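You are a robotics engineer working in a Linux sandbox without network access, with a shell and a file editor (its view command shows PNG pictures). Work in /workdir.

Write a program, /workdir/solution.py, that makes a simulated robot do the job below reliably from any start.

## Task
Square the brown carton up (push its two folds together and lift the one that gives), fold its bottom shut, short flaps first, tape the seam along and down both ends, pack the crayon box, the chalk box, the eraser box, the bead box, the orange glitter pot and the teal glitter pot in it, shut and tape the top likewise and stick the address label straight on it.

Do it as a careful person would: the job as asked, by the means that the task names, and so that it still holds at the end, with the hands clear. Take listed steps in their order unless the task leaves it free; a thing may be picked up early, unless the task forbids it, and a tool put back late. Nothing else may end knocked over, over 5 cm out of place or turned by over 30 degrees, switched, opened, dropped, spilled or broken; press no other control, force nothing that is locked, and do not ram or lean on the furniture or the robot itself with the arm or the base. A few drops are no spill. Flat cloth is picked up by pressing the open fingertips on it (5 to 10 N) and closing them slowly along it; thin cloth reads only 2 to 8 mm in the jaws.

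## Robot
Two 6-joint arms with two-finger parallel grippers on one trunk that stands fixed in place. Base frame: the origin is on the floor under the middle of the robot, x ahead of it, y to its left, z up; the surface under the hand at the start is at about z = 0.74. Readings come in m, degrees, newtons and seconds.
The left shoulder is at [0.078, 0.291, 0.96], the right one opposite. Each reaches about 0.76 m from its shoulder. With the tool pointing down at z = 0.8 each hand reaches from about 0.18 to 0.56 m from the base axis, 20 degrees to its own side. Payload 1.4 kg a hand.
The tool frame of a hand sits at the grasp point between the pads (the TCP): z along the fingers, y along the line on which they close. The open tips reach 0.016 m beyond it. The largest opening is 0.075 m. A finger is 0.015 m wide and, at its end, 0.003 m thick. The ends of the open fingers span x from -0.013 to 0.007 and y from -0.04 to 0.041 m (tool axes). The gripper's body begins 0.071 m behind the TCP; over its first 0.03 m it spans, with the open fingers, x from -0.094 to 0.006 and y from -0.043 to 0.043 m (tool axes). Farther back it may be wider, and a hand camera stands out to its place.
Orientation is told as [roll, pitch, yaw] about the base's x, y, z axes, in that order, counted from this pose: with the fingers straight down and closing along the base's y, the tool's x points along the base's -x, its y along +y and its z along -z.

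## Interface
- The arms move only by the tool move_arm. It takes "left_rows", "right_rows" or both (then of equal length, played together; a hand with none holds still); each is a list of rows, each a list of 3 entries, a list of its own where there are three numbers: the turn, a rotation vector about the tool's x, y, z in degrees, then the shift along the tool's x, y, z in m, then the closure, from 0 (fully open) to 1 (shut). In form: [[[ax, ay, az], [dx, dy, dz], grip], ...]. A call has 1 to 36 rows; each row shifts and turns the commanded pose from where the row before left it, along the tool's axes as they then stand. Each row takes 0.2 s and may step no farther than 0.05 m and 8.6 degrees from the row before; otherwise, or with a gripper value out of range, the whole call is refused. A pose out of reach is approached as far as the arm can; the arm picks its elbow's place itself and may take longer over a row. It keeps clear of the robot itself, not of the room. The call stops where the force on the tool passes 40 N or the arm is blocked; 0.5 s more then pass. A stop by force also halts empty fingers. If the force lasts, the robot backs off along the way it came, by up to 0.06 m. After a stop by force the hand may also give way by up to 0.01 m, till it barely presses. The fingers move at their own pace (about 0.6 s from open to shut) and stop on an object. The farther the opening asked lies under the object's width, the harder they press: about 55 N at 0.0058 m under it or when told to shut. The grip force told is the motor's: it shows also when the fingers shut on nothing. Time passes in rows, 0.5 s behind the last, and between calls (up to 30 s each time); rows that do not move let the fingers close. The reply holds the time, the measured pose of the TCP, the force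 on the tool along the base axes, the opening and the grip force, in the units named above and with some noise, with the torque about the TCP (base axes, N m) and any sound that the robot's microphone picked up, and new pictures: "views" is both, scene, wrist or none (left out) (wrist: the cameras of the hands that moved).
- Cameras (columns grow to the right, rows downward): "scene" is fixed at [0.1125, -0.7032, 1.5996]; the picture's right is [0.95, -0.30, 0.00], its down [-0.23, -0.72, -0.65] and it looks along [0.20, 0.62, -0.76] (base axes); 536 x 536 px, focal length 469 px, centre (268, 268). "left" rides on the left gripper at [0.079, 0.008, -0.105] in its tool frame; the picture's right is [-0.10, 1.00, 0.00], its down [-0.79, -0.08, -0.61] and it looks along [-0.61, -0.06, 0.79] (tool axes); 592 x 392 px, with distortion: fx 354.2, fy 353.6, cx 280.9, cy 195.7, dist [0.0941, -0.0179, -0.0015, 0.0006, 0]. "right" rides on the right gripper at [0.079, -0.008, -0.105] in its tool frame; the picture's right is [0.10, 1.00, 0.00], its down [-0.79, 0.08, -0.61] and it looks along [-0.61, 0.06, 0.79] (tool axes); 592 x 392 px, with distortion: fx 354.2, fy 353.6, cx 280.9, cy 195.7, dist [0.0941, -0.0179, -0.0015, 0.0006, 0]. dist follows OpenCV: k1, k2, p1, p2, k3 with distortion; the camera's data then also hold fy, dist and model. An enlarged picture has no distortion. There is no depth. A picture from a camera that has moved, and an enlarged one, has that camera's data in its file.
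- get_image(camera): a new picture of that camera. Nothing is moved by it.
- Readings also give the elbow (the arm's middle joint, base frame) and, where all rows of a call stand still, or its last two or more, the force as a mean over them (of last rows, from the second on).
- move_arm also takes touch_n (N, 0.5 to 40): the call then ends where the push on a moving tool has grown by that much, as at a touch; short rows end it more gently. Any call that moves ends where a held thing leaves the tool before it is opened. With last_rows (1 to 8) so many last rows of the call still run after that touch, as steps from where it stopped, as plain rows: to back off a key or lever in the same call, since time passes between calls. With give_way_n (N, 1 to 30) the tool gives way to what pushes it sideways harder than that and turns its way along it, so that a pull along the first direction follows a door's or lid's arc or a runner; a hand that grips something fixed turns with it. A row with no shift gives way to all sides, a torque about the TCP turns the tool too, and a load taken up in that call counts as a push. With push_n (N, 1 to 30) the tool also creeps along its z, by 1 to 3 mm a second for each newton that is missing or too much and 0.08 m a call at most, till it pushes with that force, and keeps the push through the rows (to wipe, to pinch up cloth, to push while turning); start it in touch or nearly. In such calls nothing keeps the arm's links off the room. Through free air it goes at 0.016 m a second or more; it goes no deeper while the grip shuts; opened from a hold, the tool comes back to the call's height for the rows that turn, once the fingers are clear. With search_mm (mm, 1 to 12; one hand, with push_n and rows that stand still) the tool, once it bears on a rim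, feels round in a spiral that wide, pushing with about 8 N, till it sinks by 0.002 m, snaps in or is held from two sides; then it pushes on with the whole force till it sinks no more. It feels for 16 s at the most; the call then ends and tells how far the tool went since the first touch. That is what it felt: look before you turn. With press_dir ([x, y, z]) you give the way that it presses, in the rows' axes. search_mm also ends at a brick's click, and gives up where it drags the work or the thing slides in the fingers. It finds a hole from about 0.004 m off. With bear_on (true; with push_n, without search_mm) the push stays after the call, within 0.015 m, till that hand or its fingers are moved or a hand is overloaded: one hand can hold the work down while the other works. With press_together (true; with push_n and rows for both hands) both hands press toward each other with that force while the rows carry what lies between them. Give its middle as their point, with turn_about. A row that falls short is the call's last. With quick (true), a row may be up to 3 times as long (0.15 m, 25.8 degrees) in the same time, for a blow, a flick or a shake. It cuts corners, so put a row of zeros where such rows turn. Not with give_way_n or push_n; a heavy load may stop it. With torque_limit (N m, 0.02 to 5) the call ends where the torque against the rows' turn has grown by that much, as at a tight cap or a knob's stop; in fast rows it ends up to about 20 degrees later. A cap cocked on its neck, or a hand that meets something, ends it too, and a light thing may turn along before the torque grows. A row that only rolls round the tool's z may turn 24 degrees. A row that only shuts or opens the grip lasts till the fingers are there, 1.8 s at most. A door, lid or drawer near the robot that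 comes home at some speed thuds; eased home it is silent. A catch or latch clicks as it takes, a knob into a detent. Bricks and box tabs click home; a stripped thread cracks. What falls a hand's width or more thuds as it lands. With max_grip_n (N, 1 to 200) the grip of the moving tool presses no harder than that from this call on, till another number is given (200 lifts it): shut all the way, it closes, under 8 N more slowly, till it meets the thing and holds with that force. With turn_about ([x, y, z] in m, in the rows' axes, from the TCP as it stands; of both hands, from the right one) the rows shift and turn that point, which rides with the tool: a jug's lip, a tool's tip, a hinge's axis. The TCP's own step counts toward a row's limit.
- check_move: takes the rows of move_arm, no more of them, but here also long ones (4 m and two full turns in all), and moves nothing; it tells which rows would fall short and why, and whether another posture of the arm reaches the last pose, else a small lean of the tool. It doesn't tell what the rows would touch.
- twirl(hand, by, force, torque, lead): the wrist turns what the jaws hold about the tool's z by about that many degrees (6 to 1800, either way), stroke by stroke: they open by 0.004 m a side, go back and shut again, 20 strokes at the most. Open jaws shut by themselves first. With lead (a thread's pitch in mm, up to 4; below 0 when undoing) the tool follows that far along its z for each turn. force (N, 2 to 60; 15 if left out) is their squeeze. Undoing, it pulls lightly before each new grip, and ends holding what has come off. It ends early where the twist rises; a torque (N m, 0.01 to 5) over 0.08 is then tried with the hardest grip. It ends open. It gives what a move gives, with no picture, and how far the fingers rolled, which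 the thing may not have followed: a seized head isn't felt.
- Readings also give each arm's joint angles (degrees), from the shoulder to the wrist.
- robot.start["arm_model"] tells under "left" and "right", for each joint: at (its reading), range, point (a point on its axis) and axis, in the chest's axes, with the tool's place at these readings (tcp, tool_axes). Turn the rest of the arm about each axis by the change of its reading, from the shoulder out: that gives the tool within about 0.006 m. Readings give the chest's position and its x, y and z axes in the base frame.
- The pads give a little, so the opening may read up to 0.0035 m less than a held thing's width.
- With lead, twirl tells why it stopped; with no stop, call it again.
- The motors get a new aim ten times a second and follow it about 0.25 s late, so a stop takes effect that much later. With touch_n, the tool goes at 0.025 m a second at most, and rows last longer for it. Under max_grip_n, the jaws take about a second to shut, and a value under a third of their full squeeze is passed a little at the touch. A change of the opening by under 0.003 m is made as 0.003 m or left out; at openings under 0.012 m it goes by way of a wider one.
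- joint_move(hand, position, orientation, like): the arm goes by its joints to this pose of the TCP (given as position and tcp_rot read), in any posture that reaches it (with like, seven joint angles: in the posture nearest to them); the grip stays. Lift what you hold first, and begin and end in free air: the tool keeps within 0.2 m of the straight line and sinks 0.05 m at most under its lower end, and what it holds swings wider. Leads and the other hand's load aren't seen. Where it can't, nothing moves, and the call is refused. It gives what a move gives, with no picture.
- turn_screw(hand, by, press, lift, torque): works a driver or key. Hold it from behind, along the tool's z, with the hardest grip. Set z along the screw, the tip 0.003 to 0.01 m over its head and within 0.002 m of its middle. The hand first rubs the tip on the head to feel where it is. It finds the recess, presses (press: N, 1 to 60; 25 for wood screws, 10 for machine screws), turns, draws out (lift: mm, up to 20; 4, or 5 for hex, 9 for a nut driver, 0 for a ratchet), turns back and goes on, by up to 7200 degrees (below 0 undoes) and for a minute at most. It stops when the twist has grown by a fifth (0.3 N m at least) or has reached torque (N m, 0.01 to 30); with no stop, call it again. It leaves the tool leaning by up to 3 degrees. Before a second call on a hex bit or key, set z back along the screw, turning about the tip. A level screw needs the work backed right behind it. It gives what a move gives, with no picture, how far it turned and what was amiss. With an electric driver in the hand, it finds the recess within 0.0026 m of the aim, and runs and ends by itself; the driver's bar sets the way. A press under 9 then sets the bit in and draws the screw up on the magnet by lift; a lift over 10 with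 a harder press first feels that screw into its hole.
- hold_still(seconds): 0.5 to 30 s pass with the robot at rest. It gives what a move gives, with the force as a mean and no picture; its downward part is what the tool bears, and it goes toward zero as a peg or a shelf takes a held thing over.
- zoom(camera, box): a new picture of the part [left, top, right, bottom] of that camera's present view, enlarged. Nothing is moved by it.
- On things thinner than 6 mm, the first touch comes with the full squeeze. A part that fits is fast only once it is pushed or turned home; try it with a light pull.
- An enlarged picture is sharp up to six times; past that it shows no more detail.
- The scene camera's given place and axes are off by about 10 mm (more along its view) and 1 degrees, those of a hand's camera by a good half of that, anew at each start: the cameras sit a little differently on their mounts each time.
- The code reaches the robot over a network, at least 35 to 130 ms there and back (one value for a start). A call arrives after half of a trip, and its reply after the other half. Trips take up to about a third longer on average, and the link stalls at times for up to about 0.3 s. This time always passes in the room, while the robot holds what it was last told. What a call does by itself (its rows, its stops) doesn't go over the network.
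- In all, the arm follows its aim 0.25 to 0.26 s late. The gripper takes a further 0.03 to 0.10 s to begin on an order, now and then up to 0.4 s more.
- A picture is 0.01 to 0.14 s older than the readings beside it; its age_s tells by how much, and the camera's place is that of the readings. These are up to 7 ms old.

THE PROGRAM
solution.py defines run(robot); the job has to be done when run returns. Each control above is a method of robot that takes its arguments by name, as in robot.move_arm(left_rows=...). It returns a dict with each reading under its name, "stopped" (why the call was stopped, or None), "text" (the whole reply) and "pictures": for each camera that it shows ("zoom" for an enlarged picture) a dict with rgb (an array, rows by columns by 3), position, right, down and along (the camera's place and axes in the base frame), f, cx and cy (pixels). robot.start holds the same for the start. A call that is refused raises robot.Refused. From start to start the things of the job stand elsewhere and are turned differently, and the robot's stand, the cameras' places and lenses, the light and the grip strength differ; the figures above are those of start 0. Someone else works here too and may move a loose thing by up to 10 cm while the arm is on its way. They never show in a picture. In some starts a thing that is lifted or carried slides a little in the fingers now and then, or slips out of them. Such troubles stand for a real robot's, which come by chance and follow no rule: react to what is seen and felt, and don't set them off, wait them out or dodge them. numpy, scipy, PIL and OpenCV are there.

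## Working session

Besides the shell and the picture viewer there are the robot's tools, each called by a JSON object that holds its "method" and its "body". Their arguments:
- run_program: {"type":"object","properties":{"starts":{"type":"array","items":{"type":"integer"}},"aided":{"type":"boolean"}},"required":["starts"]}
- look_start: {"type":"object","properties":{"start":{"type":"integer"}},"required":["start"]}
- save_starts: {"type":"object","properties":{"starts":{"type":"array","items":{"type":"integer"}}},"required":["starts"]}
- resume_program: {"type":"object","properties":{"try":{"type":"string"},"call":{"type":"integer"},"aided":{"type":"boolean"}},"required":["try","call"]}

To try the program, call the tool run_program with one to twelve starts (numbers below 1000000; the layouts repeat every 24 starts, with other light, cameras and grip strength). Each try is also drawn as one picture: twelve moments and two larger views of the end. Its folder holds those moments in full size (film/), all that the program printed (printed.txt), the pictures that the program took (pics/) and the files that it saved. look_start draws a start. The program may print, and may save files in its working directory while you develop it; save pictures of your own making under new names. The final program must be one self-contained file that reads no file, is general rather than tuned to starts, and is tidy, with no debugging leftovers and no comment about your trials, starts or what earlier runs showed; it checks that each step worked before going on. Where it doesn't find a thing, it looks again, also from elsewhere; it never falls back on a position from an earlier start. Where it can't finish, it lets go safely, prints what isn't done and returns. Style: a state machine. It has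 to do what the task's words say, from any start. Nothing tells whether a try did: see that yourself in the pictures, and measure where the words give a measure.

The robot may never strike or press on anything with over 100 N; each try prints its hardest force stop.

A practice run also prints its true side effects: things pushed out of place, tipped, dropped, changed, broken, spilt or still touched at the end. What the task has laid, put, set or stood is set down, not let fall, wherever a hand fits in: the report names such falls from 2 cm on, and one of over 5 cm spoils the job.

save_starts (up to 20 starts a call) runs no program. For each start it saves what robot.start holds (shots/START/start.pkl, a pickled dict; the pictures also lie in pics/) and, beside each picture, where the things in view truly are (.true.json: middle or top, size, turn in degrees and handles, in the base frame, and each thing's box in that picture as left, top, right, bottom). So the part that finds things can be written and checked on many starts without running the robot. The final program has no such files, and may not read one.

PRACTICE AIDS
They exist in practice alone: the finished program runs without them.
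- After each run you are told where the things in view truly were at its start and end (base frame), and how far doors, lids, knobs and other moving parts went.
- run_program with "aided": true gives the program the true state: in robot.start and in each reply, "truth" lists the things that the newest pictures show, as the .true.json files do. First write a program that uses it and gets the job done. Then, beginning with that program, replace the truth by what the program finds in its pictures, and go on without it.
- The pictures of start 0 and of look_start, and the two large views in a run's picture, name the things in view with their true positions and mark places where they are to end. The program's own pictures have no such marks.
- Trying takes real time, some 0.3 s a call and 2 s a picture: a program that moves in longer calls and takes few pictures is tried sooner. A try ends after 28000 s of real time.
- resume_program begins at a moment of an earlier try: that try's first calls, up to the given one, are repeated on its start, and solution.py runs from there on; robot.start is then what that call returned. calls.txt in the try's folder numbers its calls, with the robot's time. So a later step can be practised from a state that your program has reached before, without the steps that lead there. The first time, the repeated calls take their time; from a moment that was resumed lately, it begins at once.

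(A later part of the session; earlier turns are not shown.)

```bash
cd /workdir && cat src/d_body.py
```

```text
# ---------------------------------------------------------------- moving and looking

STAND = block(BASE, (-.16, -.44, .5), (.16, .44, .935))
MAST = block(BASE, (-.16, -.05, .8), (-.03, .05, 1.7))
CLUTTER = block(BASE, (.15, -1, .5), (1.2, 1, .80))
PARK = {hand: Pose(vec(.24, .56 * SIDE[hand], .95), rot(Z, 40 * SIDE[hand]) @ DOWN) for hand in HANDS}
TABLE_TOP = block(BASE, (.15, -1, .5), (1.2, 1, TABLE))
ELBOW_ROOM, FREE_AIR = .025, .022
FREE = np.zeros(3)
ATTITUDES = np.array([pointing(toward, tilt, roll) for toward in range(-120, 121, 20) for tilt in (12, 24, 36, 48, 60, 72)
                      for roll in range(-180, 180, 30)])


def crowding(rooms, enough=18):
    """The cost of the poses on a way (last axis) that have less than enough room."""
    return (np.maximum(enough - rooms, 0) ** 2).sum(-1)


class Body:
    """Both arms and the cameras, worked in true coordinates."""

    def __init__(self, robot):
        self.robot = robot
        self.arms = {hand: Arm(hand, robot.start) for hand in HANDS}
        self.left, self.right = self.arms["left"], self.arms["right"]
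        self.scene = Camera(robot.start["pictures"]["scene"])
        self.scene.rgb = self.scene.rgb[:, :, :1]
        self.scene_error = BASE
        self.gains = {name: np.ones(3) for name in HANDS + ("scene",)}
        self.things = {"card": block(BASE, (.64, -.4, .7), (1.2, .4, 1.08))}
        self.random = np.random.default_rng(1)
        self.interrupted = None

    def read(self, reply):
        for arm in self.arms.values():
            arm.read(reply)
        return reply

    def other(self, hand):
        return self.right if hand == "left" else self.left

    def play(self, paths, **options):
        """Run rows of (motor angles, grip, force) for one or both hands; tell whether all of them ran.

        Each joint is told a little more than wanted, to make up for its friction."""
        count = max(len(path) for path in paths.values())
        commands = {hand: [] for hand in paths}
        for hand, path in paths.items():
            arm = self.arms[hand]
            aim, lead = arm.aim, arm.lead
            for q, grip, force in list(path) + [path[-1]] * (count - len(path)):
                pushed = np.clip(lead + 4 * (q - aim), np.minimum(lead, -FRICTION), np.maximum(lead, FRICTION))
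                aim, lead, bias = q, pushed, arm.bias_for(q, force)
                p, R, _, _ = chain(hand, np.clip(aim + lead + bias, LIMITS[:, 0] + .5, LIMITS[:, 1] - .5))
                commands[hand].append((Pose(p[0], R[0]), grip, aim, lead, bias, force))
        steps, origins = {hand: [] for hand in paths}, []
        for k in range(count):
            spans = {hand: (commands[hand][k - 1][0] if k else self.arms[hand].sent, commands[hand][k][0])
                     for hand in paths}
            parts = int(max(max(norm(b.p - a.p) / .0495, norm(rotvec(a.R.T @ b.R)) / 8.5)
                            for a, b in spans.values())) + 1
            origins += [k] * parts
            for hand, (a, b) in spans.items():
                steps[hand] += [(a.toward(b, (n + 1) / parts),) + commands[hand][k][1:] for n in range(parts)]
        for first in range(0, len(origins), 36):
            if self.send({hand: rows[first:first + 36] for hand, rows in steps.items()}, options):
                continue
            emptied = re.search(r"row (\d+).*the held thing left", self.interrupted)
            if not emptied:
                return False
            done = origins[min(first + int(emptied.group(1)), len(origins)) - 1]
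            return self.play({hand: path[min(done, len(path) - 1):] for hand, path in paths.items()}, **options)
        return True

    def send(self, steps, options):
        arguments = dict(options)
        for hand, rows in steps.items():
            arm = self.arms[hand]
            arguments[hand + "_rows"] = []
            for pose, arm.grip, arm.aim, arm.lead, arm.bias, arm.force in rows:
                step = arm.sent.inverse() @ pose
                arguments[hand + "_rows"].append([rotvec(step.R).tolist(), step.p.tolist(), float(arm.grip)])
                arm.sent = pose
        reply = self.read(self.robot.move_arm(**arguments))
        self.interrupted = reply["stopped"] or ("out of reach" if "out of reach" in reply["text"] else None)
        if self.interrupted:
            for hand in steps:
                arm = self.arms[hand]
                arm.sent, arm.aim, arm.force = read_pose(reply, hand), arm.q, np.zeros(3)
                arm.lead = arm.bias = np.zeros(6)
        return not self.interrupted

    def move(self, left=None, right=None, speed=.15, spin=35, **options):
        """Take the hands through poses in straight lines, in step with each other.

        An entry is a pose, a grip, a force to press with, or a tuple of these."""
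        ways = {hand: way if isinstance(way, list) else [way]
                for hand, way in (("left", left), ("right", right)) if way is not None}
        paths = {hand: [] for hand in ways}
        now = {hand: [self.arms[hand].aimed, self.arms[hand].grip, self.arms[hand].force] for hand in ways}
        for k in range(max(len(way) for way in ways.values())):
            goals = {hand: list(now[hand]) for hand in ways}
            for hand, way in ways.items():
                entry = way[min(k, len(way) - 1)]
                for part in entry if type(entry) is tuple else [entry]:
                    goals[hand][0 if isinstance(part, Pose) else 1 + np.ndim(part)] = part
            rows = int(max(max(norm(goals[hand][0].p - now[hand][0].p) / speed,
                               norm(rotvec(now[hand][0].R.T @ goals[hand][0].R)) / spin,
                               norm(goals[hand][2] - now[hand][2]) / 12)
                           for hand in ways) * 5 - 1e-3) + 1
            for hand, (goal, grip, force) in goals.items():
                start, _, before = now[hand]
                paths[hand] += [(self.arms[hand].angles(start.toward(goal, part)), grip,
                                 before + part * (force - before)) for part in np.arange(1, rows + 1) / rows]
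            now = goals
        for hand, path in paths.items():
            if room_in_joints([row[0] for row in path]).min() < min(-3, room_in_joints(self.arms[hand].aim) - 1):
                raise Trouble(f"the {hand} arm cannot reach")
        return self.play(paths, **options)

    def settle(self, *hands, within=.0015, tries=3):
        """In free air, work off what friction and load have left of the way."""
        for _ in range(tries):
            paths = {}
            for arm in (self.arms[hand] for hand in hands):
                pose, aimed = arm.pose, arm.aimed
                if norm(pose.p - aimed.p) + .002 * norm(rotvec(pose.R.T @ aimed.R)) > within + .001:
                    short = arm.aim - arm.q + WIND_UP * arm.strain
                    way = np.sign(short)
                    enough = np.maximum(way * arm.lead + np.abs(short), np.minimum(
                        .85 * FRICTION, way * arm.strain + 1.7 * FRICTION))
                    arm.lead = np.where(np.abs(short) > .12, way * np.minimum(enough, 4 + arm.weight), arm.lead)
                    paths[arm.hand] = [(arm.aim, arm.grip, arm.force)] * 2
            if not paths or not self.play(paths):
                return

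    def bear(self, hand, way, most=5.0, speed=.06):
        """Go through (pose, force) steps against something that yields, pressing harder where the hand lags."""
        more = np.zeros(3)
        for pose, force in way:
            self.move(**{hand: (pose, force + more)}, speed=speed)
            more = more + .7 * self.arms[hand].wanting
            more *= min(1, most / (norm(more) + 1e-9))

    def wait(self, seconds):
        self.read(self.robot.hold_still(seconds=seconds))

    def clearance(self, hand, q, obstacles, partner=None, width=None, touched=()):
        """For each row of motor angles, the least distance of the arm and its load from things.

        Only the fingertips may meet what is `touched`; `partner` is the other arm's motor angles."""
        middles, radii = self.arms[hand].balls(q, width)
        gaps = [(distance_to(box, middles) - radii).min(1) for box in obstacles]
        gaps += [np.delete(distance_to(box, middles) - radii, TIP_BALLS, 1).min(1) + .004 for box in touched]
        slim = np.minimum(radii[4:], .022)
        gaps += [(distance_to(box, middles[:, 4:]) - slim).min(1) for box in (STAND, MAST)]
        own = np.linalg.norm(middles[:, 9:, None] - middles[:, None, :3], axis=-1)
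        gaps.append((own - radii[9:, None] - radii[:3]).min((1, 2)) - .04)
        if partner is not None:
            theirs, their_radii = self.other(hand).balls(partner)
            apart = np.linalg.norm(middles[:, :, None] - theirs[0], axis=-1)
            gaps.append((apart - radii[:, None] - their_radii).min((1, 2)) - ELBOW_ROOM)
        return np.min(gaps, 0)

    def ease(self, hand, poses, obstacles=(), **more):
        """For a stack of poses: the room at each, in degrees or millimetres, whichever is less."""
        q = self.arms[hand].angles(poses)
        room = room_in_joints(q)
        hopeful = room > -5
        if hopeful.any():
            room[hopeful] = np.minimum(room[hopeful], 1000 * self.clearance(hand, q[hopeful], obstacles, **more) + 5)
        return room

    def easiest(self, hand, ways, obstacles=(), **more):
        """For ways of equally many poses: the least room on each."""
        poses = stack([pose for way in ways for pose in way])
        return self.ease(hand, poses, obstacles, **more).reshape(len(ways), -1).min(1)

    def attitude(self, hand, points, obstacles, touched, partners, enough=18):
        """The tool axes with the most room for shut fingertips at these points, wherever the other arm is."""
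        rooms = [self.ease(hand, tip_at(point, ATTITUDES), obstacles, width=0, touched=touched) for point in points]
        chosen = np.argsort(-np.min(rooms, 0))[:250]
        rooms = [room[chosen] for room in rooms] + [
            self.ease(hand, tip_at(points[-1], ATTITUDES[chosen]), width=0, partner=q) for q in partners]
        best = np.argmin(crowding(np.transpose(rooms), enough) + 30 * ATTITUDES[chosen, 2, 2])
        log("  attitude", hand, ints(np.array(rooms)[:, best]), ints(100 * ATTITUDES[chosen[best], :, 2]))
        return ATTITUDES[chosen[best]]

    @property
    def outlines(self):
        """What a hand in free air keeps away from."""
        return [CLUTTER, *(getattr(thing, "hull", thing) for thing in self.things.values())]

    @property
    def surroundings(self):
        """All things but the carton."""
        return [thing for name, thing in self.things.items() if name != "carton"]

    @property
    def solids(self):
        """The same in detail, for a hand that is in among it."""
        return [TABLE_TOP, *(part for thing in self.things.values() for part in getattr(thing, "panels", [thing]))]

    def way_out(self, hand, q, width=None):
        """Motor angles of a short straight way from these angles into free air."""
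        arm, more = self.arms[hand], dict(partner=self.other(hand).q, width=width)
        if self.clearance(hand, q[None], self.outlines, **more)[0] > FREE_AIR:
            return q[None]
        pose, count = arm.pose_at(q), 1500
        mix, scatter, length = self.random.uniform((0, 0, .015), (1, 1, .2), (count, 3)).T[:, :, None]
        shift = length * unit(mix * Z - (1 - mix) * pose.R[:, 2] + .5 * scatter * self.random.normal(size=(count, 3)))
        turn = 2.5 * length * scatter * self.random.normal(size=(count, 3))

        def angles(chosen, parts):
            R = Rotation.from_rotvec((turn[chosen, None] * parts[:, None] ** 2).reshape(-1, 3)).as_matrix()
            tips = pose @ TIP + (shift[chosen, None] * parts[:, None]).reshape(-1, 3)
            return arm.angles(tip_at(tips, R @ pose.R))

        least_room = min(3.0, room_in_joints(q))
        ends = angles(np.arange(count), np.ones(1))
        lack = np.maximum(FREE_AIR - self.clearance(hand, ends, self.outlines, **more),
                          .01 * (least_room - room_in_joints(ends))).clip(0)
        cost = length[:, 0] + .1 * np.linalg.norm(turn, axis=1) + 20 * lack
        chosen, parts = np.argsort(cost)[:160], np.linspace(0, 1, 11)
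        ways = angles(chosen, parts)
        gaps = self.clearance(hand, ways, self.solids, **more).reshape(len(chosen), -1)
        wanted = np.minimum(.015, gaps[:, :1] + .25 * length[chosen] * parts)
        lack = np.maximum(wanted - gaps, .01 * (least_room - room_in_joints(ways).reshape(gaps.shape))).max(1)
        best = np.argmin(cost[chosen] + 20 * lack)
        if lack[best] > .004 or cost[chosen[best]] > .25: log("way_out", hand, "lack %.3f cost %.2f start %.3f" % (lack[best], cost[chosen[best]], gaps[0, 0]))
        return ways.reshape(len(chosen), -1, 6)[best]

    def route(self, hand, start, goal, width=None):
        """Motor angles of a way through free air: straight, or by one or two stops."""
        more = dict(obstacles=self.outlines, partner=self.other(hand).q, width=width)
        ends = np.array([start, goal])
        at_ends = self.clearance(hand, ends, **more) - .003
        room = min(3.0, *room_in_joints(ends))

        def shortfall(stops):
            q = np.vstack([np.linspace(a, b, int(np.abs(b - a).max() / 2.5) + 2) for a, b in zip(stops, stops[1:])])
            wanted = np.minimum(.03, (at_ends + .0007 * np.abs(q[:, None] - ends).max(-1)).min(1))
            return max((wanted - self.clearance(hand, q, **more)).max(), .01 * (room - room_in_joints(q).min()))

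        ways = [[start, goal]]
        for k in range(400):
            spread = vec(20, 22, 22, 25, 18, 10) * (.2 + k / 200)
            parts = [self.random.uniform(.15, .85)] if k % 2 else [.15, .85]
            lifted = spread * (self.random.normal(size=6) - vec(0, .7, .2, .3, 0, 0))
            ways.append([start] + [start + part * (goal - start) + lifted
                                   + .4 * spread * self.random.normal(size=6) for part in parts] + [goal])
        ways.sort(key=lambda stops: sum(norm((b - a) * vec(2, 2, 2, 1, 1, .5)) for a, b in zip(stops, stops[1:])))
        best, least = None, np.inf
        for k in range(1200):
            stops = ways[k] if k < len(ways) else [start, *(
                stop + 5 * self.random.normal(size=6) for stop in (best if len(best) > 2 else ways[1])[1:-1]), goal]
            lack = shortfall(stops)
            if lack < least:
                best, least = stops, lack
            if least <= .00001 * k:
                return best
        raise Trouble(f"no free way for the {hand} arm")

    def leave(self, hand):
        """Draw the hand out from among things."""
        return self.follow(hand, [(self.way_out(hand, self.arms[hand].aim), .45, self.arms[hand].grip)])

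    def travel(self, hand, pose, grip=None, pace=1.0):
        """Go to a pose through free air, round whatever is in the way."""
        arm = self.arms[hand]
        goal = arm.angles(pose)
        if room_in_joints(goal) < -3:
            raise Trouble(f"the {hand} arm cannot reach")
        width = None if grip is None else WIDEST * (1 - grip)
        out, into = self.way_out(hand, arm.aim), self.way_out(hand, goal, width)[::-1]
        across = self.route(hand, out[-1], into[0], None if grip is None else max(width, arm.width))
        grip = arm.grip if grip is None else grip
        return self.follow(hand, [(out, .45, arm.grip), (np.array(across), pace, grip), (into, .45, grip)])

    def follow(self, hand, legs):
        """Run legs of (stops, pace, grip), straight in the motors' angles from stop to stop."""
        path = []
        for stops, pace, grip in legs:
            if len(stops) < 2:
                continue
            q = np.vstack([np.linspace(a, b, 12, endpoint=False) for a, b in zip(stops, stops[1:])] + [stops[-1]])
            p, R, _, _ = chain(hand, q)
            turns = Rotation.from_matrix(R[:-1].transpose(0, 2, 1) @ R[1:]).magnitude()
            rows = np.max([np.linalg.norm(np.diff(p, axis=0), axis=1) / .042, np.degrees(turns) / 7.5,
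                           np.abs(np.diff(q, axis=0)).max(1) / 11], 0) / pace
            rows = np.r_[0, np.cumsum(rows)]
            times = np.r_[np.linspace(0, rows[-1], int(rows[-1]) + 2)[1:], rows[-1]]
            path += [(vec(*(np.interp(t, rows, joint) for joint in q.T)), grip, FREE) for t in times]
        return not path or self.play({hand: path})

    def approach(self, hand, pose, grip=None, back=.05):
        """Travel to where a straight run along the fingers leads to the pose."""
        for _ in range(3):
            if self.travel(hand, drawn_back(pose, back), grip):
                return self.settle(hand)
        raise Trouble(f"the {hand} arm is held up: {self.interrupted}")

    def park(self, *hands):
        for hand in hands:
            if norm(self.arms[hand].aimed.p - PARK[hand].p) > .03:
                self.travel(hand, PARK[hand])

    def eye(self, hand):
        """The true pose of a hand's camera in the tool's axes."""
        arm = self.arms[hand]
        return Pose(arm.mount.p + arm.errors[16:19], from_rotvec(arm.errors[19:22]) @ arm.mount.R)

    def look(self, name, around=None, size=.25):
        """A picture, enlarged round a point if one is given, in the table's usual colours."""
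        if around is None:
            picture = self.robot.get_image(camera=name)["pictures"][name]
        else:
            seen = self.scene.placed(self.scene_error @ self.scene.pose)
            rows, columns = seen.rgb.shape[:2]
            half = min(seen.f[0] * size / norm(around - seen.pose.p), rows / 2 - 1)
            u, v = np.clip(seen.project(around), half, vec(columns, rows) - half - 1)
            box = [int(u - half), int(v - half), int(u + half), int(v + half)]
            picture = self.robot.zoom(camera=name, box=box)["pictures"]["zoom"]
        camera = Camera(picture)
        gains = colour_gains(camera.rgb)
        if gains is not None:
            self.gains[name] = gains
        camera.rgb = camera.rgb * self.gains[name].astype(np.float32)
        if name == "scene":
            return camera.placed(self.scene_error @ camera.pose)
        return camera.placed(self.arms[name].pose @ self.eye(name))

    def viewpoint(self, hand, target, distance, R, rise=.15):
        """The tool pose with these axes whose camera has the target over the fingertips."""
        eye = self.eye(hand)
        return Pose(target - R @ (eye @ (distance * unit(vec(0, -rise, 1)))), R)
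```

```bash
cd /workdir && cat src/f_carton.py src/g2_flaps.py
```

```text
# ---------------------------------------------------------------- the opened carton

LONG, SHORT, FLAP, SKIN = .2135, .1535, .075, .0018
NEAR, FAR, RIGHT, LEFT = range(4)
HINGE_HEIGHT = (.0425, .0425, .0465, .0465)
HALF_WIDTH = (SHORT / 2, SHORT / 2, LONG / 2, LONG / 2)
SLIT = .0035


class Carton(namedtuple("Carton", "pose corner upper lower")):
    """The carton about its middle: x along the long walls, z toward the flaps being worked on.

    `corner` is the angle between its walls. `upper` and `lower` hold the angles of the flaps at the
    two ends (0 open, 90 shut), named as they stand for taping: the short ones NEAR and FAR, then
    the long ones RIGHT and LEFT."""

    def hinge(self, side, end=1):
        """A flap's hinge: x points into the carton, z along the open flap."""
        across = SHORT / 2 * vec(cos(self.corner), sin(self.corner), 0)
        place, yaw = [(-LONG / 2 * X, self.corner - 90), (LONG / 2 * X, self.corner + 90),
                      (-across, 90), (across, -90)][side]
        turn = rot(Z, yaw) if end > 0 else rot(Z, yaw) @ rot(X, 180)
        return self.pose @ Pose(place + end * HINGE_HEIGHT[side] * Z, turn)

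    def flap_frame(self, side, end=1, angle=None):
        angle = (self.upper if end > 0 else self.lower)[side] if angle is None else angle
        return self.hinge(side, end) @ Pose(np.zeros(3), rot(Y, angle))

    def flap(self, side, end=1, angle=None):
        half = HALF_WIDTH[side] - SLIT
        return block(self.flap_frame(side, end, angle), (-SKIN, -half, 0), (SKIN, half, FLAP))

    def flaps_up(self, but):
        """The upper flaps that still stand, but for one."""
        return [self.flap(side) for side in range(4) if side != but and self.upper[side] < 80]

    def wall(self, side):
        half = HALF_WIDTH[side]
        return block(self.hinge(side), (-SKIN, -half, -2 * HINGE_HEIGHT[side]), (SKIN, half, 0))

    @property
    def walls(self):
        return [self.wall(side) for side in range(4)]

    @property
    def panels(self):
        return self.walls + [self.flap(side, end) for end in (1, -1) for side in range(4)]

    @property
    def hull(self):
        """The smallest box along its own axes that holds it."""
        points = self.pose.local(np.vstack([corners_of(panel) for panel in self.panels]))
        return block(self.pose, points.min(0), points.max(0))

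    def on_flap(self, side, angle, radius=.055, along=0.0):
        """Where a fingertip is when it bears on the outside of an upper flap."""
        return self.flap_frame(side, 1, angle) @ vec(-.004, along, radius)

    def folded(self, sides, angle):
        return self._replace(upper=tuple(angle if side in sides else was for side, was in enumerate(self.upper)))


OPEN, SHUT = (0.0,) * 4, (90.0,) * 4
CORNERS = vec(*[(x, y, z) for x in (-1, 1) for y in (-1, 1) for z in (-1, 1)])


def corners_of(box):
    return box.pose @ (CORNERS * box.half)


def standing(x, y, yaw, corner=90.0, upper=OPEN, lower=OPEN):
    """The carton standing on its lower flaps, open or shut."""
    height = HINGE_HEIGHT[LEFT] + (FLAP if lower == OPEN else SKIN)
    return Carton(level(x, y, TABLE + height, yaw), corner, upper, lower)


# ---------------------------------------------------------------- folding flaps
#
# The empty carton is so light that a push from the side tips or drags it. So a flap is either pinched
# and turned, or pressed from above with the slanted edge of the shut fingers (the claw).

Key = namedtuple("Key", "angle lean width radius centred", defaults=(False,))
TOE, BALL, ARCH, HEEL = vec((-.0105, 0, .016), (-.025, 0, -.012), (-.064, 0, -.043), (-.091, 0, -.052))
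SPAN = (.07, -62, 1)
STANCES = [(y / 1000, skew, swing) for y in range(-20, 21, 5) for skew in range(0, 25, 3) for swing in range(-10, 11, 5)]


def astride(carton, side, hold, key):
    """The tool pose whose outer fingertip lies on a flap at the key's angle, or whose jaws are centred on it.

    A hold is the place along the hinge, the hand's skew along the hinge and which way round it is."""
    along, skew, flip = hold
    R = carton.flap_frame(side, 1, key.lean).R
    point = carton.flap_frame(side, 1, key.angle) @ vec(-SKIN, along, key.radius)
    return tip_at(point + R[:, 0] * (SKIN if key.centred else max(key.width / 2, SKIN)),
                  R @ axes(vec(0, sin(skew), -cos(skew)), y=flip * X))


def holds(low, high):
    return [(along / 100, skew, flip) for along in range(low, high + 1) for skew in range(-64, 65, 4) for flip in (1, -1)]


def clear_of(angle, width=.045):
    return Key(angle, angle, width, .09, True)


def pinch_keys(start, *angles):
    return [clear_of(start), Key(start, start, .045, .045, True)] + [Key(a, a, 0, .045) for a in angles]


def best_hold(body, hand, side, keys, cartons, options, partners=(None,)):
    """The hold with the most room for all keys, and its poses. The last carton and partner go on to the end."""
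    cartons, partners = (list(given) + [given[-1]] * len(keys) for given in (cartons, partners))
    rooms = np.transpose([body.ease(hand, stack([astride(carton, side, hold, key) for hold in options]),
                                    [TABLE_TOP] + carton.flaps_up(side), width=key.width, partner=partner)
                          for key, carton, partner in zip(keys, cartons, partners)])
    best = np.argmin(crowding(rooms) + [.2 * abs(skew) + 200 * abs(along) for along, skew, _ in options])
    log("  hold", hand, "NFRL"[side], options[best], ints(rooms[best]))
    return options[best], [astride(carton, side, options[best], key) for key, carton in zip(keys, cartons)]


def claw(carton, side, stance, angle, radius, part, tilt):
    """The tool pose that lays a part of the claw on a short flap, the toe toward the near end."""
    y, skew, swing = stance
    point = carton.flap_frame(side, 1, angle) @ vec(-SKIN, 0, radius) + y * carton.pose.R[:, 1]
    skew = skew + 170 * max(point[2] - carton.hinge(side).p[2], 0) + .25 * (40 - tilt)
    R = carton.pose.R @ rot(Z, swing) @ rot(X, skew) @ pointing(180, tilt, 180)
    return Pose(point - R @ part, R)


def far_keys(start, *ends):
    return ([(start, FLAP + .02, ARCH, 40)] + [(a, FLAP, ARCH, 40) for a in np.linspace(start, max(68, start + 6), 4)]
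            + [(angle, radius, HEEL, 40) for angle, radius in ends])


def near_keys(start):
    return ([(start, FLAP + .02, BALL, 30)] + [(a, FLAP, BALL, 30) for a in np.linspace(start, max(45, start + 6), 4)]
            + [(max(62, start + 12), .047, TOE, 30), (80, .047, TOE, 26), (92, .047, TOE, 22)])


def best_stance(body, carton, side, keys, obstacles, liking=lambda stance: 0):
    ways = [[claw(carton, side, stance, *key) for key in keys] for stance in STANCES]
    rooms = body.ease("right", stack([pose for way in ways for pose in way]), obstacles, width=0).reshape(len(ways), -1)
    best = np.argmin(crowding(rooms) + [liking(o) + .5 * o[1] + .3 * abs(o[2]) for o in STANCES])
    log("  stance", "NF"[side], STANCES[best], ints(rooms[best]))
    return STANCES[best], ways[best]


def press_flap(body, carton, side, keys, way):
    """Lead the claw from above a short flap down onto it, mostly downward so that the table holds the carton."""
    def force(angle):
        lean = np.clip(90 - angle, 0, 15)
        return min(3 / sin(max(angle, 0) + lean), 7) * (sin(lean) * carton.hinge(side).R[:, 0] - cos(lean) * Z)

    body.right.presses_at = BALL if side == NEAR else ARCH
    body.approach("right", way[0], 1, 0)
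    body.move(right=way[1], speed=.06)
    body.bear("right", [(pose, force(key[0])) for pose, key in zip(way[2:], keys[2:])])


def cup(carton, swing, tilt, width=.05):
    """Open fingertips on the two walls that meet between the near and the right wall."""
    across = vec(cos(carton.corner), sin(carton.corner), 0)
    b, a = np.linalg.solve(np.column_stack([across, -X])[:2], width * vec(-sin(swing), cos(swing)))
    middle = -LONG / 2 * X - SHORT / 2 * across + (a * X + b * across) / 2 - .006 * vec(cos(swing), sin(swing), 0)
    return tip_at(carton.pose @ (middle + .0275 * Z), pointing(carton.pose.yaw + swing, tilt))


def true_up(body, carton, goal):
    """Take the standing tube by a corner and its far flap, square it at the goal and lean that flap in."""
    keys = pinch_keys(carton.upper[FAR], 0, 25, 55) + [Key(28, 28, .045, .045, True), clear_of(28)]
    _, way = best_hold(body, "right", FAR, keys, [carton, carton, goal], holds(-4, 4))
    q = body.right.angles(stack(way))
    options = vec(*[(swing, tilt) for swing in range(10, 46, 5) for tilt in range(30, 71, 5)])
    room = np.min([body.ease("left", stack([cup(goal, *o) for o in options]), [TABLE_TOP], partner=partner, width=.05)
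                   for partner in q[3:5]], 0)
    last = options[np.argmax(np.minimum(room, 20) - .1 * abs(options[:, 0] - 30))]
    log("  cup", last, round(room.max()))
    room = body.easiest("left", [[drawn_back(cup(carton, *o), d) for d in (.04, 0)] for o in options], [TABLE_TOP],
                        partner=q[1], width=.05)
    first = options[np.argmax(np.minimum(room, 15) - .1 * abs(options - last).sum(1))]
    log("  cup", first, round(room.max()))
    body.approach("right", way[0], closure(.045), 0)
    body.move(right=[way[1], 1, 1, 1, 1], speed=.08)
    body.approach("left", cup(carton, *first), closure(.05), .04)
    body.move(left=cup(carton, *first), speed=.06)
    body.move(cup(goal, *last), way[2], speed=.05, spin=20)
    body.move(right=[(way[3], -1.5 * Z), way[4], (way[5], FREE)] + [closure(.045)] * 3 + [way[6]], speed=.08, spin=30)
    body.move(left=drawn_back(body.left.aimed, .04), speed=.08)


def crease_far_flap(body, carton):
    """Bend the far flap so far in that it stays between the long ones and keeps the tube square."""
    keys = far_keys(carton.upper[FAR], (90, .05), (108, .05))
    stance, way = best_stance(body, carton, FAR, keys, carton.flaps_up(FAR))
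    press_flap(body, carton, FAR, keys, way)
    body.move(right=[(claw(carton, FAR, stance, 75, .05, HEEL, 40), FREE), way[2], way[0]], speed=.1)


class Folding:
    """The plan for shutting the upper flaps, and its steps."""

    def __init__(self, body, carton):
        self.carton = carton
        self.shorts_down = carton.folded([NEAR, FAR], 90)
        self.one_down = self.shorts_down.folded([LEFT], 90)
        longs = [carton.flap(LEFT), carton.flap(RIGHT)]
        self.foot_keys = far_keys(carton.upper[FAR], (90, .046), (96, .045), (97, .052))
        stance, self.foot = best_stance(body, carton, FAR, self.foot_keys, longs, lambda o: 4000 * o[0] - 2 * o[2])
        self.lift = [claw(carton, FAR, stance, *key, 40)
                     for key in ((80, .05, HEEL), (45, FLAP, ARCH), (25, FLAP + .035, ARCH))]
        self.toe_keys = near_keys(carton.upper[NEAR])
        _, self.toe = best_stance(body, carton, NEAR, self.toe_keys, longs, lambda o: 4000 * o[0])
        q = body.right.angles(stack([self.toe[-1], self.foot[-1], self.lift[-1]]))

        keys = pinch_keys(carton.upper[LEFT], 15, 33, 52, 69) + [clear_of(69, .02)]
        hold, self.turn = best_hold(body, "left", LEFT, keys, [self.shorts_down], holds(-9, -7), q[[0, 1, 1, 1, 2]])
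        self.fork = [astride(carton, LEFT, (along,) + hold[1:], Key(0, 0, .035, radius, True))
                     for along, radius in ((-.078, .05), (-.07, .012), (-.068, -.006))]

        keys = pinch_keys(carton.upper[RIGHT], 20, 45, 65) + [Key(35, 35, .03, .045, True), clear_of(35)]
        _, self.lean = best_hold(body, "left", RIGHT, keys, [self.one_down], holds(5, 9))
        self.span = [astride(carton, RIGHT, SPAN, Key(angle, 0, .07, radius))
                     for angle, radius in ((20, .056), (45, .055), (70, .048), (90, .041))]
        pin = [carton.on_flap(LEFT, angle, radius, .06) for angle, radius in ((69, .048), (90, .04))]
        partners = body.left.angles(stack([*self.turn[5:], self.lean[1], self.lean[4], self.span[0], self.span[-1]]))
        R = body.attitude("right", [pin[0] + .03 * Z, *pin], [carton.flap(RIGHT), carton.flap(RIGHT, 1, 45)],
                          [self.one_down.flap(LEFT)], partners)
        self.pin = [tip_at(point, R) for point in pin]

    def short_flaps(self, body):
        """The right claw folds the near flap, a left finger takes it over, and the claw then stands on both."""
        press_flap(body, self.carton, NEAR, self.toe_keys, self.toe); dbg("near")
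        body.things["carton"] = self.carton.folded([NEAR], 90)
        body.approach("left", self.turn[0], closure(.035), 0)
        body.move([self.fork[0], (self.fork[1], -1 * Z), (self.fork[2], -5 * Z)], speed=.06)
        body.move(right=[(self.toe[-2].shifted(.015 * Z), FREE), self.toe[3]], speed=.1)
        press_flap(body, self.carton, FAR, self.foot_keys[:-1], self.foot[:-1]); dbg("toe")
        body.right.presses_at = (TOE + HEEL) / 2
        body.move((self.turn[1], FREE), (self.foot[-1], -5 * Z), speed=.08); dbg("foot")

    def left_flap(self, body):
        """The left hand turns the left flap over the short ones, and a right fingertip pins it."""
        body.move(left=[1, 1, 1, 1, self.turn[2], (self.turn[3], -2 * Z)], speed=.05, spin=25)
        body.move(right=[(pose, FREE) for pose in self.lift], speed=.08, spin=25)
        body.bear("left", [(pose, -3 * Z) for pose in self.turn[4:6]]); dbg("68")
        body.things["carton"] = self.shorts_down.folded([LEFT], 69)
        body.right.presses_at = TIP
        body.approach("right", self.pin[0].shifted(.03 * Z), 1, 0); arms("above")
        body.move(right=(self.pin[0], -5 * Z), speed=.06); dbg("on")
        body.move(left=[(closure(.02), FREE)] * 2 + [self.turn[6], drawn_back(self.turn[6], .02)], speed=.08); dbg("out")
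        body.move(right=(self.pin[1], -6 * Z), speed=.04); arms("flat")
        body.move(right=-12 * Z); dbg("pinned")
        body.things["carton"] = self.one_down

    def right_flap(self, body):
        """The left hand leans the right flap in, presses it down and holds both long flaps with its open jaws."""
        body.approach("left", self.lean[0], closure(.045), 0)
        body.move(left=[self.lean[1], 1, 1, 1, 1, *self.lean[2:6], *[closure(.045)] * 3, self.lean[6]], speed=.08, spin=30)
        body.things["carton"] = self.one_down.folded([RIGHT], 32); dbg("leaned")
        body.approach("left", self.span[0].shifted(.04 * Z), closure(.07), 0)
        pushes = [force * self.carton.flap_frame(RIGHT, 1, angle).R[:, 0] for angle, force in ((20, 0), (45, 1), (70, 4), (90, 4))]
        body.move(left=[*zip(self.span, pushes), -14 * Z], speed=.06); dbg("both")
        body.things["carton"] = self.one_down.folded([RIGHT], 90)
        body.move(right=[FREE, body.right.aimed.shifted(.04 * Z)], speed=.1)
```

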